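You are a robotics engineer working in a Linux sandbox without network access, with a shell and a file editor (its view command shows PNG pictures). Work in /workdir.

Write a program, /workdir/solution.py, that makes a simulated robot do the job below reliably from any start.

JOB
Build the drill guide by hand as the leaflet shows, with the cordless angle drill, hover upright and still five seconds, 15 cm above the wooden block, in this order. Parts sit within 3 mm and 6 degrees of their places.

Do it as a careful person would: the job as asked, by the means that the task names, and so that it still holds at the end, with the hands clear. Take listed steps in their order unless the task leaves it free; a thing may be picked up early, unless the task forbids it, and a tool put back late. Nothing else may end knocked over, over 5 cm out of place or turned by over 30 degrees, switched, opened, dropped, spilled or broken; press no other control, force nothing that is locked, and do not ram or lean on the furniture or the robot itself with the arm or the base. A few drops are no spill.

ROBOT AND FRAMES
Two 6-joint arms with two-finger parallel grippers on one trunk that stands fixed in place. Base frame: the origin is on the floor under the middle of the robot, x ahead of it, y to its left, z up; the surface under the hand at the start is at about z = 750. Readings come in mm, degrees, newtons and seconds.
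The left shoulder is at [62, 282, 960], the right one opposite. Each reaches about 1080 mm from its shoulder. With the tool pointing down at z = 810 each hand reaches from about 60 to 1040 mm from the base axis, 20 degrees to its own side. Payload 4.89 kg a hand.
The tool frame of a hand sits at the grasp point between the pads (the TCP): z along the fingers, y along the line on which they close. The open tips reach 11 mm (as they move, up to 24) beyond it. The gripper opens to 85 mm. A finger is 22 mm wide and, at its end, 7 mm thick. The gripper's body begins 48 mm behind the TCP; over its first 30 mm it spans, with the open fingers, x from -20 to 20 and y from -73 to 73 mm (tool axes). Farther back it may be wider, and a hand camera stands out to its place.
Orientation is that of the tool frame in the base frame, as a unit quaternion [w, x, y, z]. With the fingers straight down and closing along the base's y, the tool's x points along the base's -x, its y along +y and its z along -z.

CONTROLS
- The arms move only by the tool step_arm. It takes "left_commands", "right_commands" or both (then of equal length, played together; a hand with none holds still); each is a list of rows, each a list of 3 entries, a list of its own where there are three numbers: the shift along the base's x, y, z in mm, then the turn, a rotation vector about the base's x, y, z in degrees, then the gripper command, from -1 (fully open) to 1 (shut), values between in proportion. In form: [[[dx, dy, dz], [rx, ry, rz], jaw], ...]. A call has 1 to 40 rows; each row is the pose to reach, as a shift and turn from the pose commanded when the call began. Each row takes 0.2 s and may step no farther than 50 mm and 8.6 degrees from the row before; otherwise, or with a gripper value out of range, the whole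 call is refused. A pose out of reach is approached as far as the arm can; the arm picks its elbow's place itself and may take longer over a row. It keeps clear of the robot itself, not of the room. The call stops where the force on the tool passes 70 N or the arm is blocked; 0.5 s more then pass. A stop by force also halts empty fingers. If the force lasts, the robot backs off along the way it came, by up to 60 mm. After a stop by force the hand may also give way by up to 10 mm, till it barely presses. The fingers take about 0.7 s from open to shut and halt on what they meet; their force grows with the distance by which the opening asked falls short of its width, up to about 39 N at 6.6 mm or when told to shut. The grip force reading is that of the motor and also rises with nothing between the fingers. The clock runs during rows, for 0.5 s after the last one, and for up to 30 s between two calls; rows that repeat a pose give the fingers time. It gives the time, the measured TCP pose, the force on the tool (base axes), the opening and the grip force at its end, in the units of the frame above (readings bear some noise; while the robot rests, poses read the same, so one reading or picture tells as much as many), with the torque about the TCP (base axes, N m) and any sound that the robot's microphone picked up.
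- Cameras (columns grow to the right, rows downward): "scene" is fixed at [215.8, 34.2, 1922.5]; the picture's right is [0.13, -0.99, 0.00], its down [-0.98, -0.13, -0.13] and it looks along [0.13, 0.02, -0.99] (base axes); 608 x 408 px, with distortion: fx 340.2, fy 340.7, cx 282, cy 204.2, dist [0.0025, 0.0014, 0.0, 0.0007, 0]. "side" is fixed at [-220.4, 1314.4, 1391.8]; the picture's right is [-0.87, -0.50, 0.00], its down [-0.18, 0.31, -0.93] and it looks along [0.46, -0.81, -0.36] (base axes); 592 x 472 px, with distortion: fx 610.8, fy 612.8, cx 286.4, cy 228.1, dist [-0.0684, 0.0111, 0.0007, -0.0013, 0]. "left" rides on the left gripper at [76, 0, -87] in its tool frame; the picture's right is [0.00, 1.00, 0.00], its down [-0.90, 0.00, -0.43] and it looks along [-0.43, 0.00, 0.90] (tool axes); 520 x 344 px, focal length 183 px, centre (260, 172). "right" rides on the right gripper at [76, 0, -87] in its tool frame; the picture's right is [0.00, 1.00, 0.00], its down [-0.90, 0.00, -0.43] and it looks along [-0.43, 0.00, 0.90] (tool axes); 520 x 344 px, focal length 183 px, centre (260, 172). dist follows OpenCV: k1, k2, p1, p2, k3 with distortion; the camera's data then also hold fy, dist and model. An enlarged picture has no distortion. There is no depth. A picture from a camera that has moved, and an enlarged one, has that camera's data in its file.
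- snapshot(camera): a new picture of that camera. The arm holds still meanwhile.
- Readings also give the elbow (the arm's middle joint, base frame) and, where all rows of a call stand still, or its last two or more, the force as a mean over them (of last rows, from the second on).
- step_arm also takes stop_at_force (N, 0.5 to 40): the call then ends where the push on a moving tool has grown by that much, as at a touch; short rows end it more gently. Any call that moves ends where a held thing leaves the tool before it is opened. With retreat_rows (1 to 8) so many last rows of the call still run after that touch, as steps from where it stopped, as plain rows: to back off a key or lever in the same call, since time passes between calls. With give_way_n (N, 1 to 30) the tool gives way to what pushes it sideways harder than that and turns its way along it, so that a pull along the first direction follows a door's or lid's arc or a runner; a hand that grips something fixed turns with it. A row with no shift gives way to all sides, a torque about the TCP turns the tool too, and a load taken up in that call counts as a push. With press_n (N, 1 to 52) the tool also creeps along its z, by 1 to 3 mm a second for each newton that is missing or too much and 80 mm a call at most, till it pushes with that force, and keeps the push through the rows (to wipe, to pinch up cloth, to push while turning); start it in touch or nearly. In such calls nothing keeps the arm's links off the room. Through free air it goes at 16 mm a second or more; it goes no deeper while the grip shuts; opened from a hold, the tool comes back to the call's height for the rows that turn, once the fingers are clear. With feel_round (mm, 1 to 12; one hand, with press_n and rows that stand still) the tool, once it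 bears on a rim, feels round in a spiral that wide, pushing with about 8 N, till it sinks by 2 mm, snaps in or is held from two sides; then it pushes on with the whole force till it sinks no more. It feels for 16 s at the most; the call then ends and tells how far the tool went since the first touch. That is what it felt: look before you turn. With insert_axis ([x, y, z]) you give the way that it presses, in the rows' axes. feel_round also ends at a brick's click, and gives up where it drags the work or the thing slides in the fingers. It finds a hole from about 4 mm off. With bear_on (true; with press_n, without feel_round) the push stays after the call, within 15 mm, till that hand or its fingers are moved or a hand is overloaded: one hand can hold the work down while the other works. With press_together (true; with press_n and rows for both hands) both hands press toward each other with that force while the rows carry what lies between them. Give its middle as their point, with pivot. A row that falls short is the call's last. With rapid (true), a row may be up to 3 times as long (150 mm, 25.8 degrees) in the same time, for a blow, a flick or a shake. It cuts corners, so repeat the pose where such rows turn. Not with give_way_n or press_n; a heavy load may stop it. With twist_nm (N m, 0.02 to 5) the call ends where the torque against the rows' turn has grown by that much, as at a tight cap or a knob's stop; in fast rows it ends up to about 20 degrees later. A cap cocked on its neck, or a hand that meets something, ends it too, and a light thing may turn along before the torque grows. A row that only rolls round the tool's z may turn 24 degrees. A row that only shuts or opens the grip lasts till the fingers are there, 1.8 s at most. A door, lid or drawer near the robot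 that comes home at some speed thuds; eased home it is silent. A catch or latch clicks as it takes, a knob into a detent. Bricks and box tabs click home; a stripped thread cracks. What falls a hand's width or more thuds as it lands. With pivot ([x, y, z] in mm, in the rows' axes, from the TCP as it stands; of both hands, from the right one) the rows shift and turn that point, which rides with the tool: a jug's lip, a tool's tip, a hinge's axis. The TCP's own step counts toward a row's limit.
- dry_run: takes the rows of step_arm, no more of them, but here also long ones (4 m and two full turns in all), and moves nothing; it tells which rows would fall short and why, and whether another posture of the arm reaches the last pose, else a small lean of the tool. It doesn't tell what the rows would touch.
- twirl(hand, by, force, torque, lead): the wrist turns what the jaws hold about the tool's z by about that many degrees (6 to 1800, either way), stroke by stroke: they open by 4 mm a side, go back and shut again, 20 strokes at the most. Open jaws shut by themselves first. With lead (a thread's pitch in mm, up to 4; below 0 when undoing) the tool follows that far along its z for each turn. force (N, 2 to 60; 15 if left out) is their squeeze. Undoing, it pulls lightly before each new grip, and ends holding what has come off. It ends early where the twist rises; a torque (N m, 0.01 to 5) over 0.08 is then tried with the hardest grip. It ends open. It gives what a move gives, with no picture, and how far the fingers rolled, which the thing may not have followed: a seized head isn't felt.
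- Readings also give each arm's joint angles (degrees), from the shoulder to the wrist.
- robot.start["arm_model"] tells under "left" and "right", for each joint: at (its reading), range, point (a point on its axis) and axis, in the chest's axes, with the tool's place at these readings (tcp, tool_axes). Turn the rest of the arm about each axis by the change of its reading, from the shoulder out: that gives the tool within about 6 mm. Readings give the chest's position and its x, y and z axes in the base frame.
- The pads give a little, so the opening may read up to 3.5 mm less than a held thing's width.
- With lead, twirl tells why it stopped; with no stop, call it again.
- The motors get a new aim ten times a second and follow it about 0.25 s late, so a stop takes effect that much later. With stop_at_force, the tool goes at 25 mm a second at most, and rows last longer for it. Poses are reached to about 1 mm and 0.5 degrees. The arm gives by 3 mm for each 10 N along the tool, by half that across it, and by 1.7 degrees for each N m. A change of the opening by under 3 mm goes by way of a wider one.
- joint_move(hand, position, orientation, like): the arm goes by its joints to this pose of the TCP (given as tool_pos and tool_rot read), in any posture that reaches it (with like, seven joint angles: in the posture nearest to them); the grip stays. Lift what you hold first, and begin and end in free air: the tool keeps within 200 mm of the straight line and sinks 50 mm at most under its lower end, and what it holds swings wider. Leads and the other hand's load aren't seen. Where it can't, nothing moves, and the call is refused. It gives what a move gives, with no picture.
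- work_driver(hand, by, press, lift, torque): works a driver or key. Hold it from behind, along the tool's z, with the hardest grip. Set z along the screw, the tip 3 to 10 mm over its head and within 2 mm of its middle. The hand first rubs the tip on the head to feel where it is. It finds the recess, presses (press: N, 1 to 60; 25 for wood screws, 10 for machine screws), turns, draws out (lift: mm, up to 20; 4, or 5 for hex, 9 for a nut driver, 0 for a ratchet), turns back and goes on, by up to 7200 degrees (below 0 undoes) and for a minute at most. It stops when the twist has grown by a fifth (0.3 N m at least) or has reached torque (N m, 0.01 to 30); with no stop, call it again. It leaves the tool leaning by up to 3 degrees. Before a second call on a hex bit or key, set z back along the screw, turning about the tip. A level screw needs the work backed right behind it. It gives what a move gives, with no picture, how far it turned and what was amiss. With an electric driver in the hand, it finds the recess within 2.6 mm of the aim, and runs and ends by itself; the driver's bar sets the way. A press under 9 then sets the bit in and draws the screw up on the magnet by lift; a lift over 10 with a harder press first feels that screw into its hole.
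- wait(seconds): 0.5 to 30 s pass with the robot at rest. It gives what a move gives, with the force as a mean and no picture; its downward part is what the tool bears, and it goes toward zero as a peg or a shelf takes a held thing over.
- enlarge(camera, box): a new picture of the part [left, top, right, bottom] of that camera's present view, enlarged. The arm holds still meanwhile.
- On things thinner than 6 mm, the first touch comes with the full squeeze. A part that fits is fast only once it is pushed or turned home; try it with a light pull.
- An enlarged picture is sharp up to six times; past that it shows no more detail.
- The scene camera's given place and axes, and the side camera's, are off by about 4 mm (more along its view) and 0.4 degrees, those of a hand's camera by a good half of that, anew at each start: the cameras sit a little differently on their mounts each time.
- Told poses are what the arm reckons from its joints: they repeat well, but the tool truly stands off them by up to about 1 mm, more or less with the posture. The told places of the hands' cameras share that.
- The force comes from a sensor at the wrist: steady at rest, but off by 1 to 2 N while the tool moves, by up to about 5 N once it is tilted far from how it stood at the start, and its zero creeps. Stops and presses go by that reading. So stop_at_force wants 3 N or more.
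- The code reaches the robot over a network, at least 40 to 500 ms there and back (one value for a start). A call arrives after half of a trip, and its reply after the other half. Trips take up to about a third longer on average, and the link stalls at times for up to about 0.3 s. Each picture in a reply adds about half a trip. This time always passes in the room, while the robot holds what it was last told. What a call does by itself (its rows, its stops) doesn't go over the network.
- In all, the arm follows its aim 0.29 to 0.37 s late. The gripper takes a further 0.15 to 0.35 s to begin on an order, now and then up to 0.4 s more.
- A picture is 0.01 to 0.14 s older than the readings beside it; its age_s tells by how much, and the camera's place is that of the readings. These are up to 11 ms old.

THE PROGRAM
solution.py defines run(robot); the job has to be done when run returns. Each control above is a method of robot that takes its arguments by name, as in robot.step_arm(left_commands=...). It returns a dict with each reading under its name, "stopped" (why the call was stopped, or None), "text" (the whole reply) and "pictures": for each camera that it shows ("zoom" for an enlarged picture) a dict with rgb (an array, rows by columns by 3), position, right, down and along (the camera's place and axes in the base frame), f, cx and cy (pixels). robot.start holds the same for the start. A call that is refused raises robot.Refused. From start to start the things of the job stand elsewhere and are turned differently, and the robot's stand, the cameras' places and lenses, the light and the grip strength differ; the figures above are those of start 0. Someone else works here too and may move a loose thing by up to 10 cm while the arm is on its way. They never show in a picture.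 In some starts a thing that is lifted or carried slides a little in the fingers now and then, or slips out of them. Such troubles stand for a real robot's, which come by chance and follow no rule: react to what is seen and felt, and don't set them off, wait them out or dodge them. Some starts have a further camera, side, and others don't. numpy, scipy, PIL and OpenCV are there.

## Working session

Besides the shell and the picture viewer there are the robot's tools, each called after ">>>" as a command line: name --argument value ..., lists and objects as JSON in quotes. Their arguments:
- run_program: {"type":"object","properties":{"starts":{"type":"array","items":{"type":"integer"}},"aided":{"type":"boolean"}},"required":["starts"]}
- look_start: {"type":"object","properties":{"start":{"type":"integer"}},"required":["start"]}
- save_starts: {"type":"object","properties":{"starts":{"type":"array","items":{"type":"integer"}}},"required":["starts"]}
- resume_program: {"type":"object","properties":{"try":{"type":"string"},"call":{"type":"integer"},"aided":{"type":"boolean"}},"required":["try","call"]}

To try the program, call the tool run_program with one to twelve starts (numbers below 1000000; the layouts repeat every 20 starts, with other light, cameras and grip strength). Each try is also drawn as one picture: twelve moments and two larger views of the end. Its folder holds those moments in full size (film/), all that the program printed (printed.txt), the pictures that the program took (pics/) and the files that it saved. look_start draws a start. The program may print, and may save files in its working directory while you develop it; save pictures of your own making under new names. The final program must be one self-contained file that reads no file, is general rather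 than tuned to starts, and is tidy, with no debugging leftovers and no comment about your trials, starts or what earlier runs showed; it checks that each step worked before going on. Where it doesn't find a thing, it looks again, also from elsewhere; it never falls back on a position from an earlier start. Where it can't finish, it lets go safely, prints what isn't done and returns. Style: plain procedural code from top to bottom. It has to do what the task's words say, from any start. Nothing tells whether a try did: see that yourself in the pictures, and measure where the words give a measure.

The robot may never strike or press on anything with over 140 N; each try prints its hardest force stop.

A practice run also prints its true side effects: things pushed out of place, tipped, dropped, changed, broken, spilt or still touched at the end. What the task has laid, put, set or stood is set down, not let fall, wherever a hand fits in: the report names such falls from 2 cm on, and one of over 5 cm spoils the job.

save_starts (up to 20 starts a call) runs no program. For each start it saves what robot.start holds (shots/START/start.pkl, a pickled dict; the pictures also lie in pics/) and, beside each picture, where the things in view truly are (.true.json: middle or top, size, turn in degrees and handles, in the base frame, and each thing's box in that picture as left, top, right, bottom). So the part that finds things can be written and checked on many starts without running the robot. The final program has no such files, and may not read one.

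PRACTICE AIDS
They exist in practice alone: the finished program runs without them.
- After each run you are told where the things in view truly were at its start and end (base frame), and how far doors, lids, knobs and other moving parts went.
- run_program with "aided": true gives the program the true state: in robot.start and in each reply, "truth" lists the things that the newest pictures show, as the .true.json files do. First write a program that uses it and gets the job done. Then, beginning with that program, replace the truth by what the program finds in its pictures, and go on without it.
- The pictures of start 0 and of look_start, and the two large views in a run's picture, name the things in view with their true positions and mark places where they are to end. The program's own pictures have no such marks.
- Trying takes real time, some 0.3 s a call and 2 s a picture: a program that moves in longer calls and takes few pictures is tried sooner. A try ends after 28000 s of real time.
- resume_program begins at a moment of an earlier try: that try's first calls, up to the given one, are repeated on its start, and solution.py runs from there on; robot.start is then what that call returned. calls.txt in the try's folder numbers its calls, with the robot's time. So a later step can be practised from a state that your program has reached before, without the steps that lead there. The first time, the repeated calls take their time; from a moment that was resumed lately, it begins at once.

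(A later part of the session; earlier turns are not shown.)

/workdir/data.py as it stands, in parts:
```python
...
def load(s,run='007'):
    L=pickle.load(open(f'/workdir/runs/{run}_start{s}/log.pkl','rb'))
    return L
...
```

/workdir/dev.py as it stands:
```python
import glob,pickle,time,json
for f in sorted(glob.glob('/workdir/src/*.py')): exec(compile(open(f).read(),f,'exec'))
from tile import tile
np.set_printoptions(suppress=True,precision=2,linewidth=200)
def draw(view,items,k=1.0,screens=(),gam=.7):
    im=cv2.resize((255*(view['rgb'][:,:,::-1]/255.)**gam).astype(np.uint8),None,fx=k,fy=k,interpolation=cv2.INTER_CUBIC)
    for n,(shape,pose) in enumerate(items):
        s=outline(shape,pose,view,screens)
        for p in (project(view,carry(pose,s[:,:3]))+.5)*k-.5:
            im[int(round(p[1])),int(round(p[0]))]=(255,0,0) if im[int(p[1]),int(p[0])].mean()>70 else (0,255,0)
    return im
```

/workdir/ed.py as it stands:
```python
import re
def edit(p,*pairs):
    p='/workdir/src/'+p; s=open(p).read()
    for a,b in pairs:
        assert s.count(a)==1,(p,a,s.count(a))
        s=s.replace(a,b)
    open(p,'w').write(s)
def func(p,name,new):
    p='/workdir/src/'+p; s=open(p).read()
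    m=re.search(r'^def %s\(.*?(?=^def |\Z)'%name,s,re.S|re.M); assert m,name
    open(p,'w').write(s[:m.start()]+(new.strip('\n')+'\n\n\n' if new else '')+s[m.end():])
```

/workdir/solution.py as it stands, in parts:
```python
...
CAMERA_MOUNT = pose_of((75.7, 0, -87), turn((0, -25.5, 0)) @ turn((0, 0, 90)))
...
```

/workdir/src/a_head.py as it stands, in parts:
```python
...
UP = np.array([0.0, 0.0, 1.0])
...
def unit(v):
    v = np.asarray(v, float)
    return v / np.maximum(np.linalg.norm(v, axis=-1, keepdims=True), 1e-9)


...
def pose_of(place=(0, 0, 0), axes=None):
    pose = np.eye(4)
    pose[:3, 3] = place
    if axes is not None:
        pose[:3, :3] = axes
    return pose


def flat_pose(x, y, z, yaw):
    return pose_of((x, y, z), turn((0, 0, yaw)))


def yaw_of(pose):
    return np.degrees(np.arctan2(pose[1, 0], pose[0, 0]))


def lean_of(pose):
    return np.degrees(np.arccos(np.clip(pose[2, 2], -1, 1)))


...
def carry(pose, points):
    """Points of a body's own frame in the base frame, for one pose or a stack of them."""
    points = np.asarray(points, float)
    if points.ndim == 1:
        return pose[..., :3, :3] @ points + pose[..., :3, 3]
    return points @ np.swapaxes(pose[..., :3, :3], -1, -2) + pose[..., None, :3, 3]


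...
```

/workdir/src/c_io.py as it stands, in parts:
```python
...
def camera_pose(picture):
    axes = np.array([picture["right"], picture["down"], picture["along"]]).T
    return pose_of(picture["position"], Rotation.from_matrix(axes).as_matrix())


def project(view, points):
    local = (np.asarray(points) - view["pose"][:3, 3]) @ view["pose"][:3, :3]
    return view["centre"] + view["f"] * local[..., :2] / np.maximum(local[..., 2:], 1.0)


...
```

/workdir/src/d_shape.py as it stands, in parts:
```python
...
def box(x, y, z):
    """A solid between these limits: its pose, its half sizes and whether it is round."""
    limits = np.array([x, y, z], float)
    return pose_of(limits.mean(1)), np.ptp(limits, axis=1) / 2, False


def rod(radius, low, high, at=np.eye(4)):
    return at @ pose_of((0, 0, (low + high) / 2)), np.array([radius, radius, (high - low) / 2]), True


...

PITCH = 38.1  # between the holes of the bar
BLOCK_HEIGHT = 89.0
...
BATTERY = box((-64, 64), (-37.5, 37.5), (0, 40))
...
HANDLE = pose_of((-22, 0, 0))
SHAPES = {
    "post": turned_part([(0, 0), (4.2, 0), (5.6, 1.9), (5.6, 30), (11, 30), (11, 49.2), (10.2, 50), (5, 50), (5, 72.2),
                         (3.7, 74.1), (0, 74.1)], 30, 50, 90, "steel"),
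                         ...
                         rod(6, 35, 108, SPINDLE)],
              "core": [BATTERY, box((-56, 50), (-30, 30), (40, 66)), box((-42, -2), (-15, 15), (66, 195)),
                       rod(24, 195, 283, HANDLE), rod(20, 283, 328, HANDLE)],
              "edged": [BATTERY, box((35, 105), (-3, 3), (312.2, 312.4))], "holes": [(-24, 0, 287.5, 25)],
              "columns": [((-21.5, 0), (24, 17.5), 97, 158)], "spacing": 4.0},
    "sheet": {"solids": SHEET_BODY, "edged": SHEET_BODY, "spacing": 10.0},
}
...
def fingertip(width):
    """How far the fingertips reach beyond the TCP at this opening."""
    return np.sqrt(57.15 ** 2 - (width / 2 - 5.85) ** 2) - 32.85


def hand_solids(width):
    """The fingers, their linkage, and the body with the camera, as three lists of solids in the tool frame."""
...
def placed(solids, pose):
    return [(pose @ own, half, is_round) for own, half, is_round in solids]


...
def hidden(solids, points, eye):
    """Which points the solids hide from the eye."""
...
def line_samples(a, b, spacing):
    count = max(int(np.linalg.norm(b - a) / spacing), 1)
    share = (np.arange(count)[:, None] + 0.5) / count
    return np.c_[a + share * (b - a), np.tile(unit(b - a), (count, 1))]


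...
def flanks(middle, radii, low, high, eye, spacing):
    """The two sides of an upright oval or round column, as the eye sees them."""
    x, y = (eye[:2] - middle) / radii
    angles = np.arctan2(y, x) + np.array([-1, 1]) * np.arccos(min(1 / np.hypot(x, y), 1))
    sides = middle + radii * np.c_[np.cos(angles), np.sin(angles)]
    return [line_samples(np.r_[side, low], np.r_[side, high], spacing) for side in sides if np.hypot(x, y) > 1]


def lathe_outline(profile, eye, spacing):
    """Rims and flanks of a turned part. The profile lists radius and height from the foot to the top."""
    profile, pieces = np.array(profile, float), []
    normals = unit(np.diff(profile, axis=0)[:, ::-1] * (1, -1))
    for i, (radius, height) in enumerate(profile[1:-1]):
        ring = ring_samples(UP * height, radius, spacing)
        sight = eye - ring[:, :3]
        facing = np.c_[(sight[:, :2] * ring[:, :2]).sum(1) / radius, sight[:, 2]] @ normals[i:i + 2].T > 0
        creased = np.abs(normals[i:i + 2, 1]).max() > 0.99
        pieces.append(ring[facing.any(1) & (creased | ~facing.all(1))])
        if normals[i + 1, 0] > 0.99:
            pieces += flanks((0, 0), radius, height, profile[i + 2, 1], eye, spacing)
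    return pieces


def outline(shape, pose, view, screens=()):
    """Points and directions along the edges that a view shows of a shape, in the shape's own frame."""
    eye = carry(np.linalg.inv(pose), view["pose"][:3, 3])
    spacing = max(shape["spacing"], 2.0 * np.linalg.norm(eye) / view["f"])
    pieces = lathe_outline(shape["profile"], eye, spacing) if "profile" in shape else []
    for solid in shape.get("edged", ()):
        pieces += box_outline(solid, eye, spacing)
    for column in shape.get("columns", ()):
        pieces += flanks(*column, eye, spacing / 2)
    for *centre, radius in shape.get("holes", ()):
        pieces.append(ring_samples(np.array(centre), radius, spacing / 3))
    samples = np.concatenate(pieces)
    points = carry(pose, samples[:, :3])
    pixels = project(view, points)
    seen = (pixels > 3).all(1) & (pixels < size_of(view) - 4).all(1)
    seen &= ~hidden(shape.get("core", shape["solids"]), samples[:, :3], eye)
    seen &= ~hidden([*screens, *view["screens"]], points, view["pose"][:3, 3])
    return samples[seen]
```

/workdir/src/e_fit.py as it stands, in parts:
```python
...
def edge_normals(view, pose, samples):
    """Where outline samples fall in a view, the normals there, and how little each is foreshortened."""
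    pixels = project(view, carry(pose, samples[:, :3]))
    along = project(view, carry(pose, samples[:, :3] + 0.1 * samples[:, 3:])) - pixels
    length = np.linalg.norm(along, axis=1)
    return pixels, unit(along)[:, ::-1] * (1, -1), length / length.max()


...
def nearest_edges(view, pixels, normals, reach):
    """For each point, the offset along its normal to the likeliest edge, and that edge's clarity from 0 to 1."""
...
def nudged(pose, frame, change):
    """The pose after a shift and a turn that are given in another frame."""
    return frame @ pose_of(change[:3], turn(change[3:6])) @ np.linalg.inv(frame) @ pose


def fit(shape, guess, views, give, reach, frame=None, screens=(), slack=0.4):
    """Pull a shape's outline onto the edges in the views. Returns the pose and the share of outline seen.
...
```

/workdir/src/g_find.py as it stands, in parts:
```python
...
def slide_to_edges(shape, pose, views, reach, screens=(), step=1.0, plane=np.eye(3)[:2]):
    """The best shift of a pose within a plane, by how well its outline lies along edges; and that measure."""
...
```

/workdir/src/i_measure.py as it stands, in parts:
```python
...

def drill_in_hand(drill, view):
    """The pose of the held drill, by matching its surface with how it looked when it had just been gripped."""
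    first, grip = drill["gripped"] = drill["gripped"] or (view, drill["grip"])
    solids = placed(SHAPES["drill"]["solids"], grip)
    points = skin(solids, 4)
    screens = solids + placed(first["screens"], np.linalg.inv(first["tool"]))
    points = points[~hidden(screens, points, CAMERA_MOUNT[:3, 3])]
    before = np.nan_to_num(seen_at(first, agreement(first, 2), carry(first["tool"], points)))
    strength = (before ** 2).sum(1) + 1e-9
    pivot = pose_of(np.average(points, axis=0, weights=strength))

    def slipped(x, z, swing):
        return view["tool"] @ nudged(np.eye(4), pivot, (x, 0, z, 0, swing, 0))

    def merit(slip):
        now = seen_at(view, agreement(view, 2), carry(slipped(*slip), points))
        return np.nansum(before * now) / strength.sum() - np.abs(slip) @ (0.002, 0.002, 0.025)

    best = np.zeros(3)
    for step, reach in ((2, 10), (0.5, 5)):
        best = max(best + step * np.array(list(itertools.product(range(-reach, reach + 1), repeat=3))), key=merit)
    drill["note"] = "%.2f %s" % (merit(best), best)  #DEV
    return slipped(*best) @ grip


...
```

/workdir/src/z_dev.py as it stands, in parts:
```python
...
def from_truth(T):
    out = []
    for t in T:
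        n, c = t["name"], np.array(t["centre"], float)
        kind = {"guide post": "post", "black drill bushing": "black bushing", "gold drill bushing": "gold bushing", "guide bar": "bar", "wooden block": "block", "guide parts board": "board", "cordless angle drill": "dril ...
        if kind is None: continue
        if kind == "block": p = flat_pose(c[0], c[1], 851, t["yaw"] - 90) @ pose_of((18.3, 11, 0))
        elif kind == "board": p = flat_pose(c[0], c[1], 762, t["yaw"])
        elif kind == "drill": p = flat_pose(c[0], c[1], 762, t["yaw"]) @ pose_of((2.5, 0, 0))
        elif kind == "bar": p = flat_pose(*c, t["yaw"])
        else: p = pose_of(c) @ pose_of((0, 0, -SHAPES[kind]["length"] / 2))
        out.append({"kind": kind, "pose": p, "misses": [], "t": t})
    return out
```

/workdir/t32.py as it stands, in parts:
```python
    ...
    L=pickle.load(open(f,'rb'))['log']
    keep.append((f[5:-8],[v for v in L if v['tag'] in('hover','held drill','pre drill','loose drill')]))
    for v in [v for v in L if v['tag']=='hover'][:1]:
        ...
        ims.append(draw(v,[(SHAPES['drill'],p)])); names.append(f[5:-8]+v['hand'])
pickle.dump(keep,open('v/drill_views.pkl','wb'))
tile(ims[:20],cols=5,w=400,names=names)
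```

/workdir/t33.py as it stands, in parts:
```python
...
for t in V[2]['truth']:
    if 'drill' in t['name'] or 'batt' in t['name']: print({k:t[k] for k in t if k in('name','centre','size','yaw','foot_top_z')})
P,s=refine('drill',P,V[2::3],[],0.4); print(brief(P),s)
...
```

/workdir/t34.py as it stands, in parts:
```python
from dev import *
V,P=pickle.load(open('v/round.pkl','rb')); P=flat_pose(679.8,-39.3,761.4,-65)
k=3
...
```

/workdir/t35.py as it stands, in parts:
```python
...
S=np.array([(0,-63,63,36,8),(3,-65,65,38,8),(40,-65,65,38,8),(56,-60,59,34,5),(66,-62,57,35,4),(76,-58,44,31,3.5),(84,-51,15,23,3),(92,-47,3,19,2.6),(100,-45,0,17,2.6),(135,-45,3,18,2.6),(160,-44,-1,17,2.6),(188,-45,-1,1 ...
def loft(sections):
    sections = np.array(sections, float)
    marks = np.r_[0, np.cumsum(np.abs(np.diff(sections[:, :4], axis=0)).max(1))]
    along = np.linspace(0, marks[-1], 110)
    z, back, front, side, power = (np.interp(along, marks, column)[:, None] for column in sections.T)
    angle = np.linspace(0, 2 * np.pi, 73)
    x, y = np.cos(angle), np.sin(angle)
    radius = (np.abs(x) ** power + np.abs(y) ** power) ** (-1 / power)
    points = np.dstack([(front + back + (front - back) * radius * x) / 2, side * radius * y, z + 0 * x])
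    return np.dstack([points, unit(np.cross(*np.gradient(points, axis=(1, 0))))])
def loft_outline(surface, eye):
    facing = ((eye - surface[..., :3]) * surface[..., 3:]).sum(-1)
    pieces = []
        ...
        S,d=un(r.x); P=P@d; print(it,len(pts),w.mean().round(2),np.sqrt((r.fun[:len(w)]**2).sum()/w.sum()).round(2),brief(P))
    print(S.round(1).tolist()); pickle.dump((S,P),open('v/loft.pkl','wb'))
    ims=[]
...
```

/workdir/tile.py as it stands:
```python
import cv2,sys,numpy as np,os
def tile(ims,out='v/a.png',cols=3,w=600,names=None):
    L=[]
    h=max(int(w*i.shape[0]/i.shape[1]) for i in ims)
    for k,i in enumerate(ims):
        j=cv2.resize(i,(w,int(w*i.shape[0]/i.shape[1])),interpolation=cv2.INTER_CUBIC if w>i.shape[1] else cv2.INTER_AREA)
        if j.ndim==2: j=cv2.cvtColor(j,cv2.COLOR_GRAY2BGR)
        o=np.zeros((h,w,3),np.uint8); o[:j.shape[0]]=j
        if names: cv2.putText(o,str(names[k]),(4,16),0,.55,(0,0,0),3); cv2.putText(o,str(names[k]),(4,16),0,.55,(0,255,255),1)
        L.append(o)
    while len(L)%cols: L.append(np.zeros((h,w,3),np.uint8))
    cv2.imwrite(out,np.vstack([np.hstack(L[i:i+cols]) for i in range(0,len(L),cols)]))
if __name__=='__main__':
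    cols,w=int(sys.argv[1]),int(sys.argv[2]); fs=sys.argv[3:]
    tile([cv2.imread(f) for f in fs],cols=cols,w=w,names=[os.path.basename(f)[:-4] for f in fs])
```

View /workdir/v/a.png

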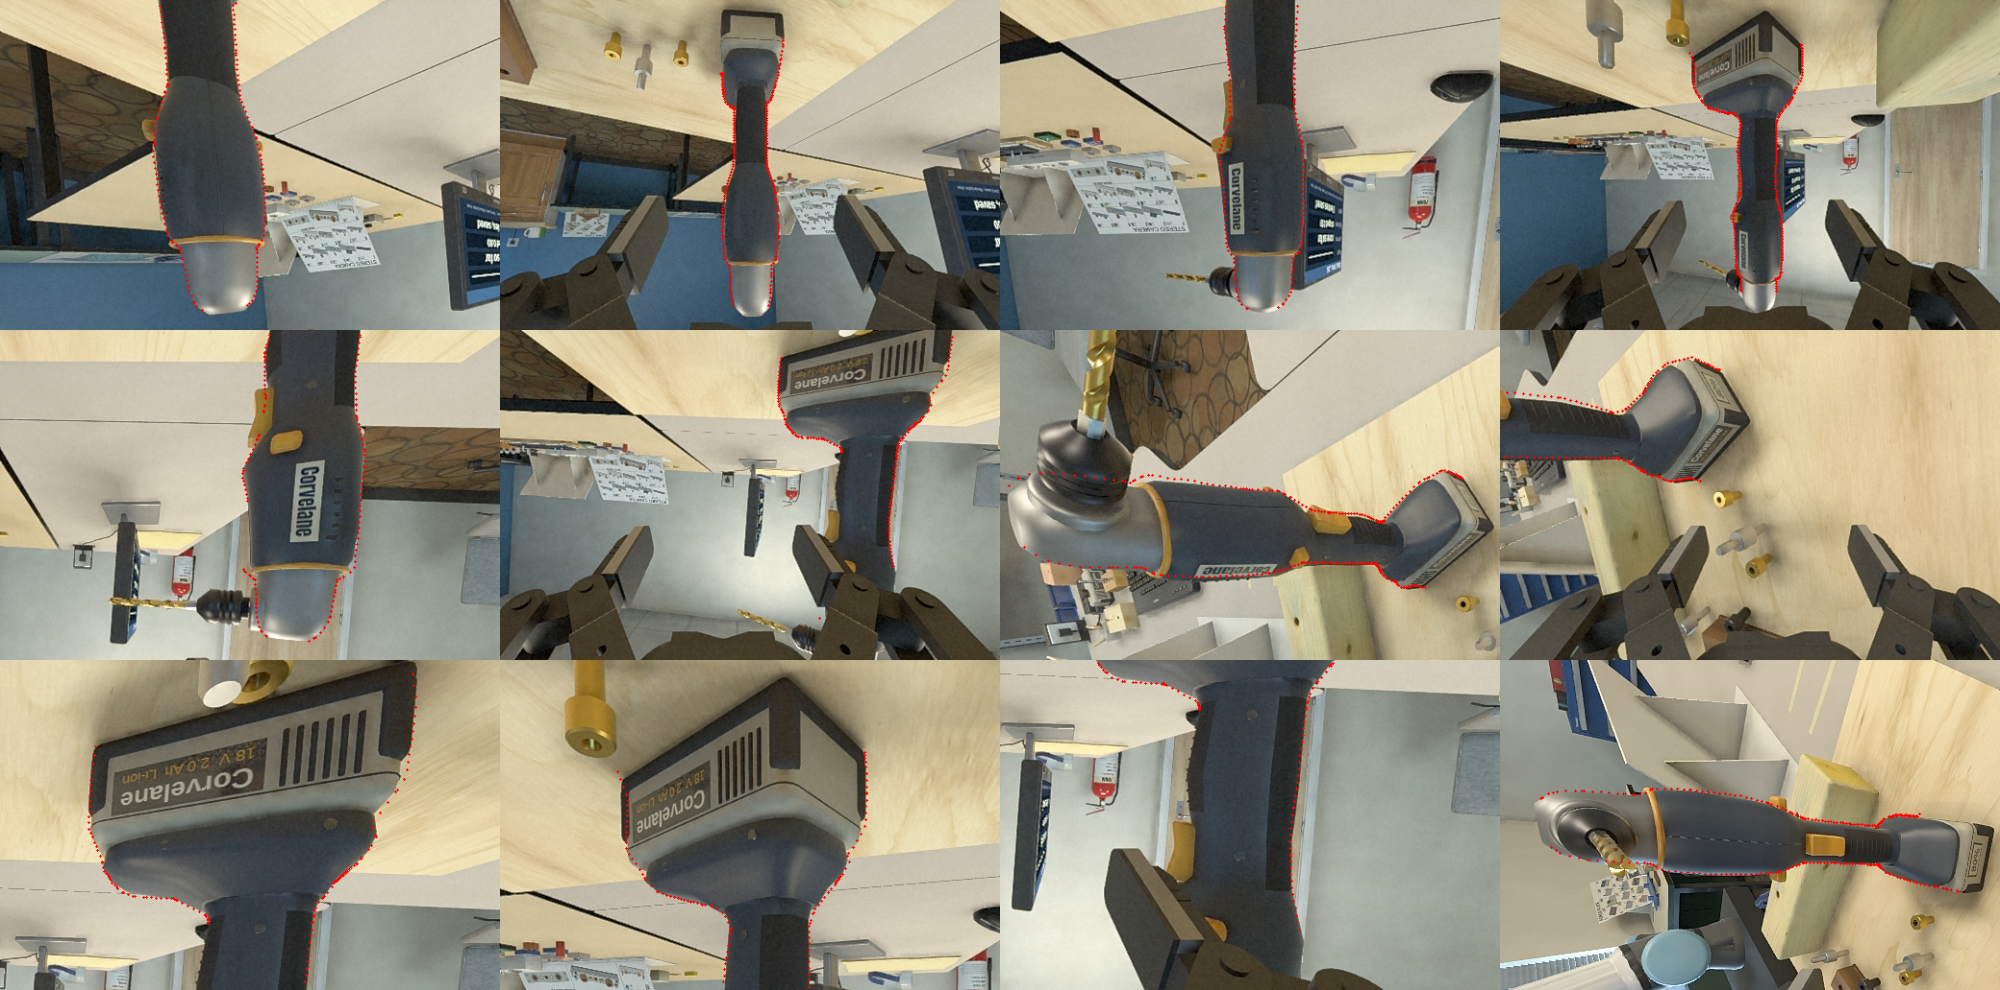

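```bash
cd /workdir && cp -r src src_014 && python3 - <<'EOF'
from ed import *
edit('d_shape.py',
('''PITCH = 38.1''','''def loft(sections):
    """Points and normals, ring by ring, on a body with rounded sections: height, back, front, half width, squareness."""
    marks = np.r_[0, np.cumsum(np.abs(np.diff(sections[:, :4], axis=0)).max(1))]
    along, angle = np.union1d(marks, np.arange(0.01, marks[-1], 4)), np.linspace(0, 2 * np.pi, 73)
    z, back, front, side, power = (np.interp(along, marks, column)[:, None] for column in sections.T)
    x, y = np.cos(angle), np.sin(angle)
    radius = (np.abs(x) ** power + np.abs(y) ** power) ** (-1 / power)
    points = np.dstack([(front + back + (front - back) * radius * x) / 2, side * radius * y, z + 0 * x])
    return np.dstack([points, unit(np.cross(*np.gradient(points, axis=(1, 0))))])


PITCH = 38.1'''),
('''SHAPES = {
''','''DRILL_SECTIONS = np.array([
    (-0.1, -55, 55, 28, 8), (0, -63, 63, 36, 8), (2, -65, 65, 38, 8), (10, -65, 65, 38, 8), (42, -65, 65, 38, 8), (56.5, -61, 58, 34.5, 4.5), (65, -62, 57, 35, 4), (73, -58, 48, 31, 4), (79, -53, 19, 25, 3.5), (91, -46, 2, 18, 2.8), (100, -45, 0, 17.5, 2.4), (133, -45, 4, 18.5, 2.4), (162, -44, 0, 17.5, 2.4), (188, -46, 0, 18, 2.2), (213, -52, 12, 26, 2.1), (237, -52, 7.5, 28, 2.1), (265, -52, 6, 27.5, 2.1), (287, -50, 3, 25.5, 2), (288, -45, 0, 20, 2.4), (316, -43, -2, 18.5, 2.6), (326, -38, -6, 15.5, 2.6), (330, -33, -11, 11, 2.4), (331, -24, -20, 2, 2)])
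SHAPES = {
'''),
('''              "core": [BATTERY, box((-56, 50), (-30, 30), (40, 66)), box((-42, -2), (-15, 15), (66, 195)),
                       rod(24, 195, 283, HANDLE), rod(20, 283, 328, HANDLE)],
              "edged": [BATTERY, box((35, 105), (-3, 3), (312.2, 312.4))], "holes": [(-24, 0, 287.5, 25)],
              "columns": [((-21.5, 0), (24, 17.5), 97, 158)], "spacing": 4.0},
''','''              "surface": loft(DRILL_SECTIONS), "sections": DRILL_SECTIONS, "seams": (10, 56.5, 287),
              "edged": [box((45, 105), (-3, 3), (312.2, 312.4))], "spacing": 4.0},
'''),
('''    for column in shape.get("columns", ()):
        pieces += flanks(*column, eye, spacing / 2)
''',''),
('''    samples = np.concatenate(pieces)
    points = carry(pose, samples[:, :3])''','''    if "sections" in shape:
        samples = np.concatenate(pieces + loft_outline(shape["surface"], shape["seams"], eye))
        samples = samples[~behind_loft(shape["sections"], samples[:, :3], eye)]
    else:
        samples = np.concatenate(pieces)
        samples = samples[~hidden(shape["solids"], samples[:, :3], eye)]
    points = carry(pose, samples[:, :3])'''),
('''    seen &= ~hidden(shape.get("core", shape["solids"]), samples[:, :3], eye)
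''',''),
('''pieces += flanks((0, 0), radius, height''','''pieces += flanks(radius, height'''),
('''def outline(shape''','''def loft_outline(surface, seams, eye):
    """Where a lofted surface turns away from the eye, and its seams at these heights."""
    facing, pieces = ((eye - surface[..., :3]) * surface[..., 3:]).sum(-1), []
    for grid, front in ((surface, facing), (surface.swapaxes(0, 1), facing.T)):
        turns = front[:-1] * front[1:] < 0
        a, b = front[:-1][turns, None], front[1:][turns, None]
        rim = (grid[1:][turns] * a - grid[:-1][turns] * b) / (a - b)
        pieces.append(np.c_[rim[:, :3], unit(np.cross(rim[:, 3:], eye - rim[:, :3]))])
    seam = surface[np.isin(surface[..., 2], seams) & (facing > 0)]
    return pieces + [np.c_[seam[:, :3], unit(np.cross(UP, seam[:, 3:]))]]


def behind_loft(sections, points, eye):
    """Which points a lofted body hides from the eye."""
    x, y, z = (points + np.geomspace(3, 330, 24)[:, None, None] * unit(eye - points)).T
    back, front, side, power = (np.interp(z, sections[:, 0], column) for column in sections.T[1:])
    inside = np.abs((2 * x - front - back) / (front - back)) ** power + np.abs(y / side) ** power < 0.95
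    return (inside & (z > sections[0, 0]) & (z < sections[-1, 0])).any(1)


def outline(shape'''))
func('d_shape.py','flanks','''def flanks(radius, low, high, eye, spacing):
    """The two sides of an upright round column, as the eye sees them."""
    x, y = eye[:2] / radius
    angles = np.arctan2(y, x) + np.array([-1, 1]) * np.arccos(min(1 / np.hypot(x, y), 1))
    sides = radius * np.c_[np.cos(angles), np.sin(angles)]
    return [line_samples(np.r_[side, low], np.r_[side, high], spacing) for side in sides if np.hypot(x, y) > 1]
''')
EOF
cat > t36.py <<'EOF'
from dev import *
V,P=pickle.load(open('v/round.pkl','rb')); P=flat_pose(680.1,-40,761.4,-65)
items=[[v,P,[]] for v in V]
for name,W in pickle.load(open('v/drill_views.pkl','rb')):
    for v in W:
        t=[t for t in v['truth'] or [] if t['name']=='cordless angle drill']
        if t and t[0]['foot_top_z'][0]==818 and v['tag'] in('loose drill','held drill','pre drill'):
            p=flat_pose(*t[0]['centre'][:2],v['sheet'],t[0]['yaw'])@pose_of((2.5,0,0))
            if v['tag']=='pre drill' and np.linalg.norm(v['pose'][:3,3]-p[:3,3])>350: continue
            items.append([v,p,[]])
print(len(items))
S=DRILL_SECTIONS.copy(); S0=S.copy()
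free=np.ones_like(S)*(1,1,1,1,.3); free[[0,1,2,-1]]=0; free[3,:4]=0; free[4,1:4]=.2; free[3:5,4]=1; free[17:19,0]=0
def level(S,p):
    z,back,front,side,power=(np.interp(p[:,2],S[:,0],c) for c in S.T)
    return (np.abs((2*p[:,0]-front-back)/(front-back))**power+np.abs(p[:,1]/side)**power)**(1/power)-1
for it,reach in enumerate((2,1.5,1.2,1,1)):
    sh=dict(SHAPES['drill'],surface=loft(S),sections=S,seams=(10,S[5,0],287)); bare=dict(sh,seams=(),edged=[])
    pts=[];w=[];N=[];sc=[];seam={10:[],S[5,0]:[],287:[]}
    for k,item in enumerate(items):
        v,p0,_=item; p,s=fit(sh,p0,[v],(2,2,1,.3,.3,1),3 if it==0 else 2,slack=1); item[2]=p; sc.append(s)
        p,s=fit(sh,p,[v],(2,2,2,.3,.3,1),2,slack=.01); item[2]=p
        for shape in (bare,sh):
            s=outline(shape,p,v)
            if shape is sh: s=s[np.isin(s[:,2],sh['seams'])]
            if len(s)<8: continue
            px,n,wt=edge_normals(v,p,s); eye=carry(np.linalg.inv(p),v['pose'][:3,3]); nn=unit(np.cross(eye-s[:,:3],s[:,3:])) if shape is bare else np.tile(UP,(len(s),1))
            rate=((project(v,carry(p,s[:,:3]+nn))-px)*n).sum(1)
            off,cl=nearest_edges(v,px,n,max(reach*1.5*np.abs(rate).mean(),1.5))
            if shape is bare: pts.append(s[:,:3]+nn*(off/rate)[:,None]); w.append(cl*(1 if k<36 else .15)); N.append(nn)
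            else:
                for z in seam: m=(s[:,2]==z)&(cl>.5); seam[z]+=list((off/rate)[m])
        for key in [key for key in v if key=='edges' or key=='tones']: del v[key]
    pts=np.concatenate(pts); w=np.concatenate(w); N=np.concatenate(N)
    bad=((pts[:,2]>156)&(pts[:,2]<198)&(pts[:,0]>-8))|((pts[:,2]>296)&(pts[:,0]>-6))|(pts[:,2]<3)|(w<.03); pts,w,N=pts[~bad],w[~bad],N[~bad]
    g=np.maximum(np.abs(level(S,pts+.5*N)-level(S,pts-.5*N)),.01)
    def un(x):
        s=S0.copy(); s[free>0]+=x*free[free>0]; s[:3,4]=s[3,4]; return s
    x0=((S-S0)/np.maximum(free,1e-9))[free>0]
    r=least_squares(lambda x: np.r_[np.sqrt(w)*level(un(x),pts)/g,np.tile(x*.15,20)],x0,loss='soft_l1',f_scale=.4,max_nfev=6)
    S=un(r.x); S[5,0]=S0[5,0]; print(it,len(pts),np.mean(sc).round(3),np.sqrt((r.fun[:len(w)]**2).sum()/w.sum()).round(2),{z:(len(a),np.median(a).round(2)) for z,a in seam.items()},flush=True)
print([tuple(r) for r in S.round(1).tolist()]); pickle.dump(S,open('v/loft.pkl','wb'))
tile([draw(v,[(sh,p)]) for v,_,p in [items[i] for i in (14,15,20,23,36,37,38,39,40,45,46,47)]],cols=4,w=520)
EOF
python3 t36.py
```

```text
148
0 28636 0.486 2.87 {10: (1532, np.float64(-2.98)), np.float64(56.5): (3217, np.float64(0.17)), 287: (2019, np.float64(-0.14))}
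1 28616 0.577 2.35 {10: (1648, np.float64(-4.07)), np.float64(56.5): (3320, np.float64(0.52)), 287: (2333, np.float64(-0.18))}
2 27772 0.606 1.07 {10: (1807, np.float64(-1.26)), np.float64(56.5): (3160, np.float64(0.28)), 287: (2314, np.float64(-0.36))}
3 27275 0.609 1.2 {10: (1853, np.float64(-0.12)), np.float64(56.5): (2977, np.float64(0.06)), 287: (2373, np.float64(-0.26))}
4 27094 0.608 0.97 {10: (1958, np.float64(0.17)), np.float64(56.5): (2914, np.float64(-0.02)), 287: (2362, np.float64(-0.21))}
[(-0.1, -55.0, 55.0, 28.0, 33.0), (0.0, -63.0, 63.0, 36.0, 33.0), (2.0, -65.0, 65.0, 38.0, 33.0), (10.0, -65.0, 65.0, 38.0, 33.0), (48.9, -64.0, 65.0, 37.7, 9.7), (56.5, -60.9, 61.9, 36.9, 4.6), (65.4, -62.6, 58.8, 35.7, 3.9), (72.1, -59.0, 47.2, 31.3, 3.7), (77.4, -53.8, 25.2, 27.0, 3.6), (89.0, -47.2, 4.0, 20.3, 2.8), (94.9, -45.3, 0.8, 18.0, 2.5), (134.4, -45.2, 4.3, 19.6, 2.5), (164.2, -44.3, 0.9, 18.2, 2.5), (189.9, -45.8, 1.6, 18.9, 2.5), (214.2, -51.4, 12.5, 26.3, 2.5), (236.4, -51.3, 7.5, 28.2, 2.4), (267.1, -51.5, 4.1, 27.7, 2.5), (287.0, -49.6, 2.7, 25.5, 1.9), (288.0, -46.5, 1.3, 24.9, 1.8), (317.1, -42.1, -2.4, 18.2, 2.4), (327.5, -38.5, -6.0, 15.0, 2.7), (330.0, -32.8, -10.7, 9.9, 2.4), (331.0, -24.0, -20.0, 2.0, 2.0)]
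```

View /workdir/v/a.png

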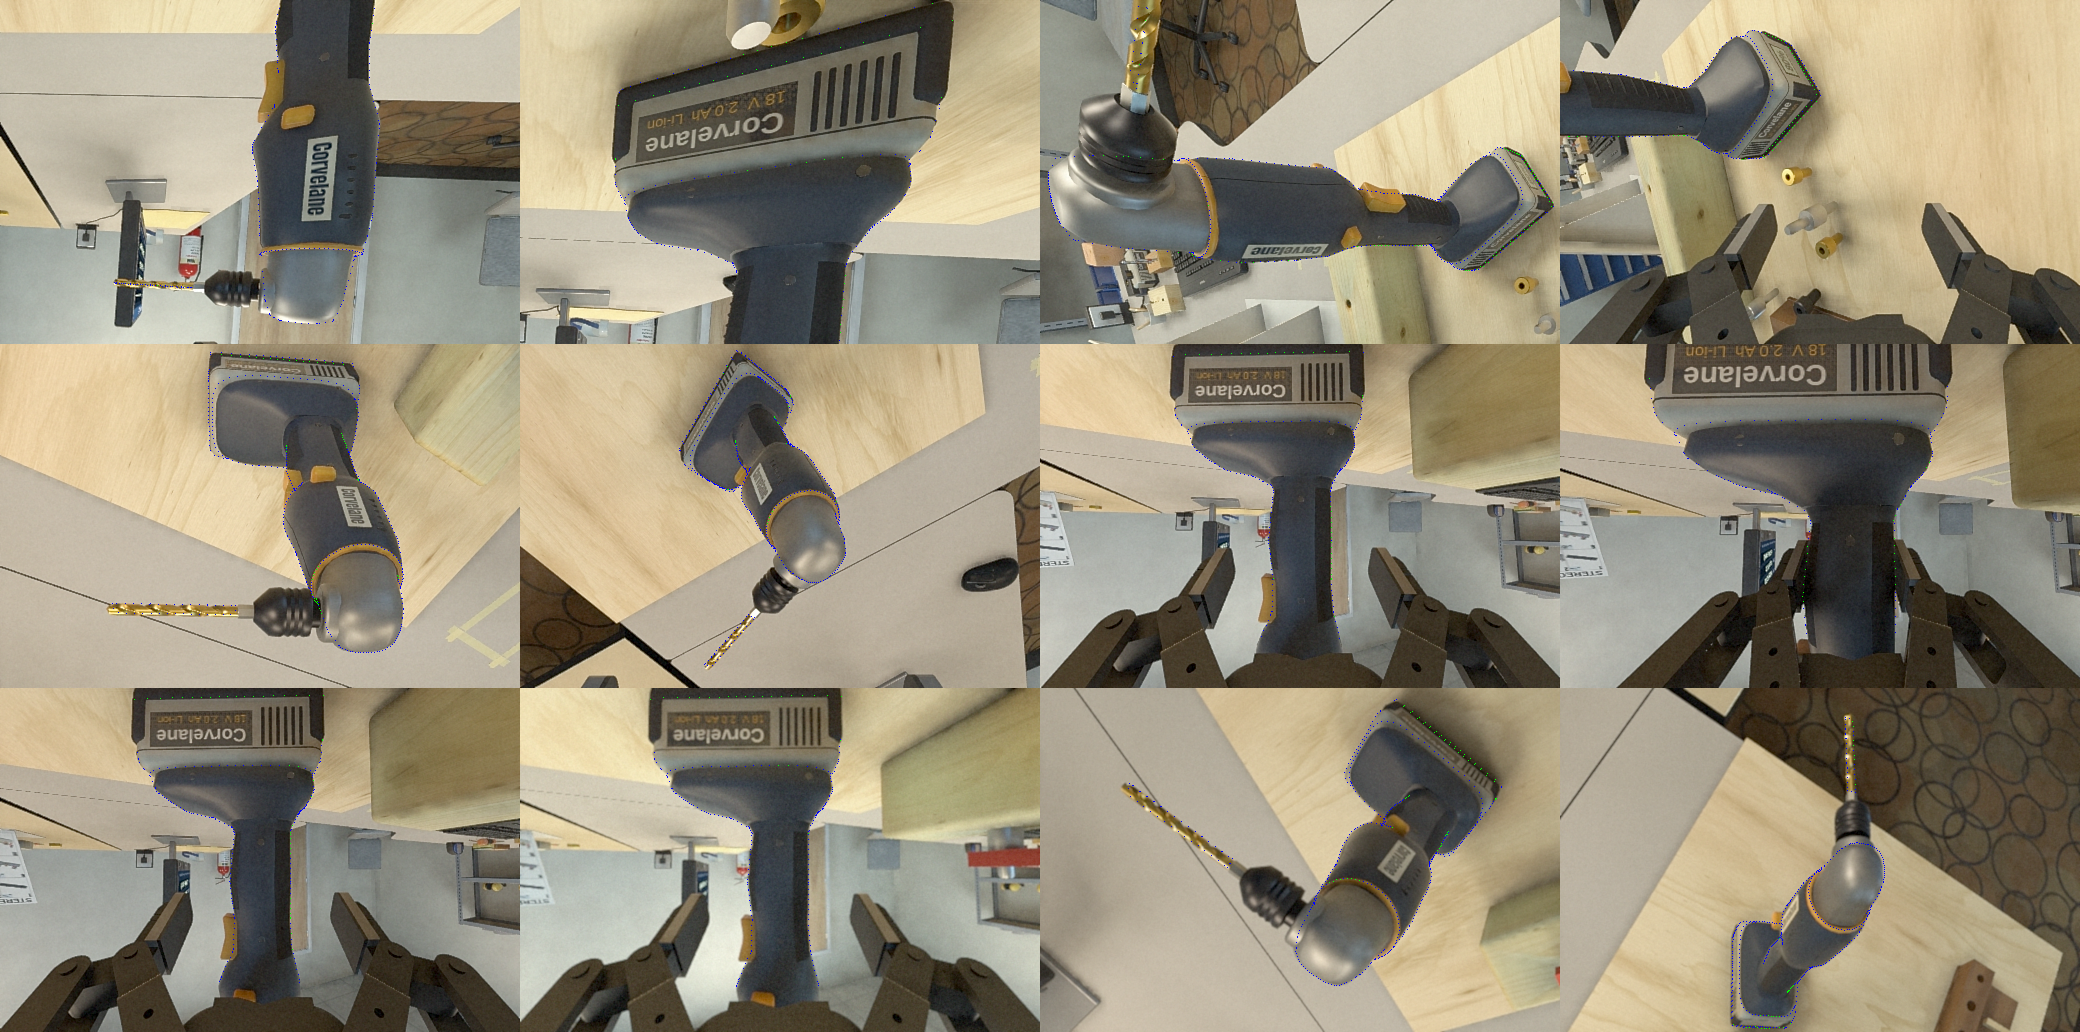

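```bash
cd /workdir && python3 - <<'EOF'
import re
p='/workdir/src/d_shape.py'; s=open(p).read()
s=re.sub(r'DRILL_SECTIONS = np.array\(\[\n.*?\]\)\n','''DRILL_SECTIONS = np.array([
    (-0.1, -55, 55, 28, 25), (0, -63, 63, 36, 25), (2, -65, 65, 38, 25), (10, -65, 65, 38, 25), (40, -65, 65, 38, 18), (51, -63, 63, 37, 8), (56.5, -61.5, 58, 35.5, 4.3), (65.4, -62.6, 58.8, 35.7, 3.9), (72.1, -59.0, 47.2, 31.3, 3.7), (77.4, -53.8, 25.2, 27.0, 3.6), (89.0, -47.2, 4.0, 20.3, 2.8), (94.9, -45.3, 0.8, 18.0, 2.5), (134.4, -45.2, 4.3, 19.6, 2.5), (164.2, -44.3, 0.9, 18.2, 2.5), (189.9, -45.8, 1.6, 18.9, 2.5), (214.2, -51.4, 12.5, 26.3, 2.5), (236.4, -51.3, 7.5, 28.2, 2.4), (267.1, -51.5, 4.1, 27.7, 2.5), (287.0, -49.6, 2.7, 25.5, 2), (288.0, -45, 0, 21, 2.2), (317.1, -42.1, -2.4, 18.2, 2.4), (327.5, -38.5, -6.0, 15.0, 2.7), (330.0, -32.8, -10.7, 9.9, 2.4), (331.0, -24.0, -20.0, 2.0, 2.0)])
''',s,flags=re.S); open(p,'w').write(s)
t=open('t36.py').read()
t=t.replace("free[4,1:4]=.2; free[3:5,4]=1; free[17:19,0]=0","free[4,1:4]=.2; free[3:6,4]=1; free[6]=(0,.1,.1,.1,.03); free[18:20]=0").replace('S[5,0]=S0[5,0]; ','').replace('S[5,0]','56.5').replace('(2,1.5,1.2,1,1)','(1.2,1,1)')
open('t36.py','w').write(t)
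EOF
python3 t36.py; cat runs/014_start114/pics/239_zoom.json
```

```text
148
0 27629 0.613 1.39 {10: (1843, np.float64(1.3)), 56.5: (3040, np.float64(0.61)), 287: (2376, np.float64(-0.13))}
1 27758 0.624 1.21 {10: (1607, np.float64(-1.49)), 56.5: (3071, np.float64(0.73)), 287: (2367, np.float64(-0.15))}
2 27710 0.629 0.87 {10: (1668, np.float64(0.22)), 56.5: (3029, np.float64(0.64)), 287: (2342, np.float64(-0.08))}
[(-0.1, -55.0, 55.0, 28.0, 28.5), (0.0, -63.0, 63.0, 36.0, 28.5), (2.0, -65.0, 65.0, 38.0, 28.5), (10.0, -65.0, 65.0, 38.0, 28.5), (40.5, -65.0, 65.5, 38.2, 18.6), (52.7, -62.0, 63.1, 36.2, 8.8), (56.5, -61.4, 58.3, 35.9, 4.3), (64.7, -62.7, 59.4, 36.0, 3.8), (71.5, -59.5, 48.5, 31.7, 3.8), (76.9, -54.2, 26.8, 27.5, 3.5), (87.3, -48.0, 5.8, 21.0, 3.3), (94.1, -45.4, 0.8, 18.0, 2.5), (135.1, -45.1, 4.2, 19.6, 2.5), (165.9, -44.3, 0.4, 18.1, 2.5), (190.4, -45.9, 2.1, 19.0, 2.5), (214.0, -51.4, 12.5, 26.3, 2.5), (235.3, -51.3, 7.7, 28.3, 2.4), (267.6, -51.5, 4.1, 27.7, 2.5), (287.0, -49.6, 2.7, 25.5, 2.0), (288.0, -45.0, 0.0, 21.0, 2.2), (317.7, -41.9, -2.1, 18.5, 2.6), (328.6, -37.7, -6.8, 14.4, 2.6), (330.0, -32.5, -10.7, 9.1, 2.3), (331.0, -24.0, -20.0, 2.0, 2.0)]
{"position": [386.3, 161.3, 1127.0], "right": [-0.1579, 0.9875, -0.0043], "down": [0.0781, 0.0168, 0.9968], "along": [0.9843, 0.1571, -0.0797], "f": 203.8, "cx": 288.9, "cy": 172.0, "age_s": 0.03}
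```

```bash
cd /workdir && python3 - <<'EOF'
import re
from ed import *
p='/workdir/src/d_shape.py'; s=open(p).read()
s=re.sub(r'DRILL_SECTIONS = np.array\(\[\n.*?\]\)\n','''DRILL_SECTIONS = np.array([
    (-0.1, -55, 55, 28, 25), (0, -63, 63, 36, 25), (2, -65, 65, 38, 25), (10, -65, 65, 38, 25), (40.5, -65, 65, 38, 18),
    (52.7, -62.3, 62.8, 36.2, 8.8), (57, -61.4, 58.3, 35.9, 4.3), (64.7, -62.7, 59.4, 36, 3.8),
    (71.5, -59.5, 48.5, 31.7, 3.8), (77, -54.2, 26.8, 27.5, 3.5), (87.3, -48, 5.8, 21, 3.3), (94, -45.4, 0.8, 18, 2.5),
    (135, -45, 4.2, 19.6, 2.5), (166, -44.3, 0.4, 18, 2.5), (190, -46, 2, 19, 2.5), (214, -51.4, 12.5, 26.3, 2.5),
    (235, -51.3, 7.7, 28.3, 2.4), (267.5, -51.5, 4, 27.7, 2.5), (287, -49.6, 2.7, 25.5, 2), (288, -45, 0, 21, 2.2),
    (317.7, -42, -2, 18.5, 2.6), (328.6, -37.7, -6.8, 14.4, 2.6), (331, -24, -20, 2, 2)])
''',s,flags=re.S).replace('(10, 56.5, 287)','(10, 57, 287)'); open(p,'w').write(s)
func('i_measure.py','drill_in_hand','''def drill_in_hand(drill, view):
    """The pose of the held drill, which can sink a long way between the pads, swing, and twist about its handle."""
    shape, tool = SHAPES["drill"], view["tool"]
    pads = tool @ pose_of((fingertip(drill["width"]) - 19) * UP)
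    starts = [nudged(tool @ drill["grip"] @ pose_of(-sink * UP), pads, (0, 0, 0, 0, swing, 0))
              for sink in range(0, 61, 12) for swing in range(-24, 25, 6)]
    slid = sorted((slide_to_edges(shape, start, [view], 10, step=2, plane=tool[:3, ::2].T) for start in starts),
                  key=lambda result: -result[1])
    fits = [fit(shape, guess, [view], DG, 3, pads, slack=0.01)
            for guess in [tool @ drill["grip"]] + [pose for pose, _ in slid[:6]]]
    pose, score = max(fits, key=lambda result: result[1])
    drill["note"] = "%.2f %.2f" % (fits[0][1], score)  #DEV
    return pose if score > fits[0][1] + 0.05 else fits[0][0]
''')
EOF
cat > t37.py <<'EOF'
from dev import *
import dev,sys
dev.DG=eval(sys.argv[1])
def rep(p,t): return 't%d/%.1f e%s y%.0f'%(t['tilt'],lean_of(p),(carry(p,(-2.5,0,194))-t['centre']).round().astype(int).tolist(),(yaw_of(p)-t['yaw']))
for name,W in pickle.load(open('v/drill_views.pkl','rb')):
    out=[]; t0=time.time()
    for i,v in enumerate(W):
        if v['tag']=='held drill':
            if W[i-1]['tag']=='pre drill': drill=dict(v['held'])
            p=drill_in_hand(drill,v); drill['grip']=np.linalg.inv(v['tool'])@p
            t=[t for t in v['truth'] or [] if t['name']=='cordless angle drill']
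            out.append(drill['note']+' '+rep(p,t[0]))
            for k in [k for k in v if k=='edges' or isinstance(k,tuple)]: del v[k]
    print(name[4:],' | '.join(out).replace(', ',',').replace('0.','.'),'%.1fs'%((time.time()-t0)/max(len(out),1)))
g=[v for v in W if v['tag']=='held drill'][0]['held']; ims=[]
for run,ns,t in (('114',(234,236,239,242),dict(centre=[510,163,1194],yaw=-75,tilt=9)),('116',(292,294,297,300),dict(centre=[521,172,1164],yaw=-51,tilt=14))):
    drill=dict(g)
    for n in ns:
        f=f'runs/014_start{run}/pics/{n}_zoom'; pic=json.load(open(f+'.json')); told=camera_pose(pic); tool=told@np.linalg.inv(CAMERA_MOUNT); a,b,_=hand_solids(50)
        v=dict(rgb=cv2.imread(f+'.png')[:,:,::-1],f=pic['f'],centre=np.array([pic['cx'],pic['cy']])-.5,pose=told,tool=tool,screens=placed(a+b,tool))
        p=drill_in_hand(drill,v); drill['grip']=np.linalg.inv(tool)@p; print(run,n,drill['note'],rep(p,t)); ims.append(draw(v,[(SHAPES['drill'],p)]))
tile(ims,cols=4,w=520)
EOF
python3 t37.py "(4,1,4,3,8,1)"
```

```text
start13 .56 .60 t0/.5 e[0,1,0] y-1 | .50 .55 t0/.5 e[-2,0,0] y-1 | .49 .49 t2/2.8 e[-3,-2,0] y-1 | .53 .53 t5/5.4 e[-4,-1,0] y0 0.3s
start43 .57 .57 t0/.6 e[-3,-2,0] y-0 | .51 .51 t1/.9 e[-3,-2,0] y0 | .43 .48 t0/.9 e[-3,-1,0] y1 | .49 .49 t2/2.3 e[-3,-2,0] y-0 0.4s
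start47 .54 .55 t0/.7 e[0,1,-1] y-0 | .45 .47 t0/1.0 e[-1,1,0] y-1 | .49 .50 t0/.7 e[0,2,-1] y-2 | .44 .45 t2/1.6 e[0,1,0] y-2 0.4s
start48 .62 .62 t0/.8 e[-4,-2,0] y1 | .55 .55 t0/1.0 e[-4,-2,0] y1 | .49 .49 t2/2.7 e[-3,-2,0] y1 | .49 .50 t2/2.7 e[-3,-2,1] y1 0.3s
start49 .53 .62 t0/.8 e[-3,-3,0] y0 | .53 .55 t0/.8 e[-2,-3,0] y1 | .54 .55 t2/2.9 e[-3,-3,-1] y0 | .53 .54 t2/2.7 e[-2,-3,-1] y0 0.3s
start52 .56 .60 t0/.6 e[0,0,-2] y-2 | .49 .52 t0/.5 e[-3,-1,-1] y-1 | .55 .57 t2/2.5 e[-3,-2,-1] y0 | .54 .55 t2/2.7 e[-4,-1,-1] y-1 0.3s
start54 .55 .57 t0/.4 e[0,2,-1] y-2 | .47 .47 t0/.3 e[-2,1,-1] y-2 | .48 .53 t0/1.1 e[-6,0,0] y-0 | .12 .56 t2/2.9 e[-4,0,-1] y-2 0.3s
start55 .59 .61 t0/.4 e[-3,0,-1] y-2 | .55 .55 t0/.6 e[-3,0,-1] y-2 | .58 .59 t0/.3 e[0,1,0] y-2 0.4s
start56 .59 .62 t0/.8 e[1,0,0] y0 | .49 .53 t0/.7 e[1,1,0] y-0 | .57 .58 t0/.9 e[1,0,1] y0 | .54 .56 t0/.5 e[-1,0,-1] y-1 0.4s
start57 .54 .59 t0/.7 e[-3,-1,0] y-0 | .53 .53 t0/.8 e[-4,-2,0] y-0 | .49 .49 t2/2.6 e[-4,-1,0] y-0 | .50 .50 t2/2.7 e[-3,-1,0] y-0 0.3s
start58 .57 .58 t0/.6 e[-4,-2,0] y-0 | .55 .55 t0/.9 e[-5,-3,0] y0 | .52 .52 t2/2.8 e[-3,-1,0] y-0 | .49 .49 t2/2.9 e[-4,-3,0] y0 0.3s
start59 .54 .58 t0/.2 e[-1,0,0] y-2 | .52 .53 t0/.5 e[-2,0,-1] y-1 | .47 .48 t2/2.9 e[-3,-2,0] y-1 | .47 .47 t3/3.0 e[-3,-1,-1] y-0 0.3s
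start54 .52 .58 t0/.7 e[-4,0,-1] y-0 | .47 .48 t0/.7 e[-3,0,-1] y-0 | .54 .54 t0/1.1 e[-5,0,0] y-0 | .51 .51 t0/.4 e[-3,0,0] y-0 0.3s
start55 .54 .60 t0/.6 e[-3,-2,0] y1 | .51 .52 t0/.6 e[-4,-3,0] y1 | .45 .46 t0/1.0 e[-3,-2,0] y0 | .49 .50 t0/.6 e[-3,-2,0] y1 0.3s
start57 .52 .59 t0/1.0 e[-4,-2,0] y0 | .46 .46 t0/1.1 e[-4,-2,1] y-0 | .50 .50 t0/1.1 e[-4,-1,1] y-1 | .48 .51 t0/.6 e[-3,-2,1] y-0 0.3s
start60 .50 .55 t0/.5 e[0,2,-1] y-0 | .42 .47 t0/1.8 e[-5,-1,-1] y0 | .18 .44 t1/.3 e[-1,0,0] y-1 | .53 .53 t0/.4 e[0,2,0] y-0 0.3s
start61 .53 .59 t0/.9 e[-4,-4,-1] y-0 | .53 .53 t0/1.2 e[-4,-4,0] y0 | .47 .49 t0/1.1 e[-4,-3,0] y-0 | .54 .54 t1/1.1 e[-3,-4,-1] y-0 0.3s
start64 .59 .60 t0/.4 e[-3,-2,0] y-0 | .56 .56 t0/.8 e[-3,-2,0] y-0 | .56 .59 t0/1.1 e[-5,1,0] y-0 | .60 .60 t0/.6 e[1,1,0] y-1 | .53 .53 t0/.4 e[2,1,1] y-0 | .21 .52 t1/1.0 e[1,2,0] y-2 | .52 .52 t1/1.0 e[1,1,1] y-2 | .57 .58 t1/.8 e[-1,1,0] y-2 0.3s
start66 .55 .59 t0/.3 e[-2,-1,1] y-1 | .55 .57 t0/.6 e[-3,-2,1] y-0 | .49 .49 t0/.8 e[-3,-2,1] y-1 | .15 .60 t1/.9 e[-3,-2,1] y-1 0.3s
start68 .59 .60 t0/.8 e[-3,-3,1] y0 | .54 .54 t0/1.3 e[-4,-3,2] y-0 | .53 .53 t0/1.0 e[-3,-2,1] y-0 | .55 .55 t0/1.1 e[-4,-3,1] y-0 0.3s
start70 .61 .62 t0/.3 e[1,0,-1] y-0 | .56 .57 t0/.6 e[1,1,-1] y0 | .53 .57 t0/.2 e[0,0,-1] y1 | .55 .58 t0/.3 e[0,0,-1] y-1 0.3s
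start71 .53 .59 t0/.9 e[-4,-3,0] y-1 | .51 .53 t0/1.0 e[-4,-2,0] y-0 | .51 .51 t0/.8 e[-4,-2,-1] y0 | .51 .52 t0/.6 e[-3,-2,0] y-0 0.4s
start73 .54 .61 t0/.8 e[-3,-2,0] y-0 | .52 .53 t0/.7 e[-3,-2,0] y0 | .53 .53 t0/.6 e[-2,-2,1] y-0 | .50 .53 t2/2.1 e[-3,-1,0] y0 0.4s
114 234 0.63 0.63 t9/0.3 e[165, -200, -238] y10
114 236 0.15 0.61 t9/9.2 e[174, -194, -218] y11
114 239 0.67 0.68 t9/10.2 e[1, 3, 0] y-3
114 242 0.65 0.69 t9/10.4 e[174, -193, -195] y13
116 292 0.41 0.55 t14/1.0 e[153, -210, -209] y-14
116 294 0.09 0.38 t14/2.5 e[154, -208, -191] y-15
116 297 0.30 0.56 t14/14.3 e[-2, 2, 0] y-8
116 300 0.57 0.60 t14/14.9 e[174, -199, -194] y-14
```

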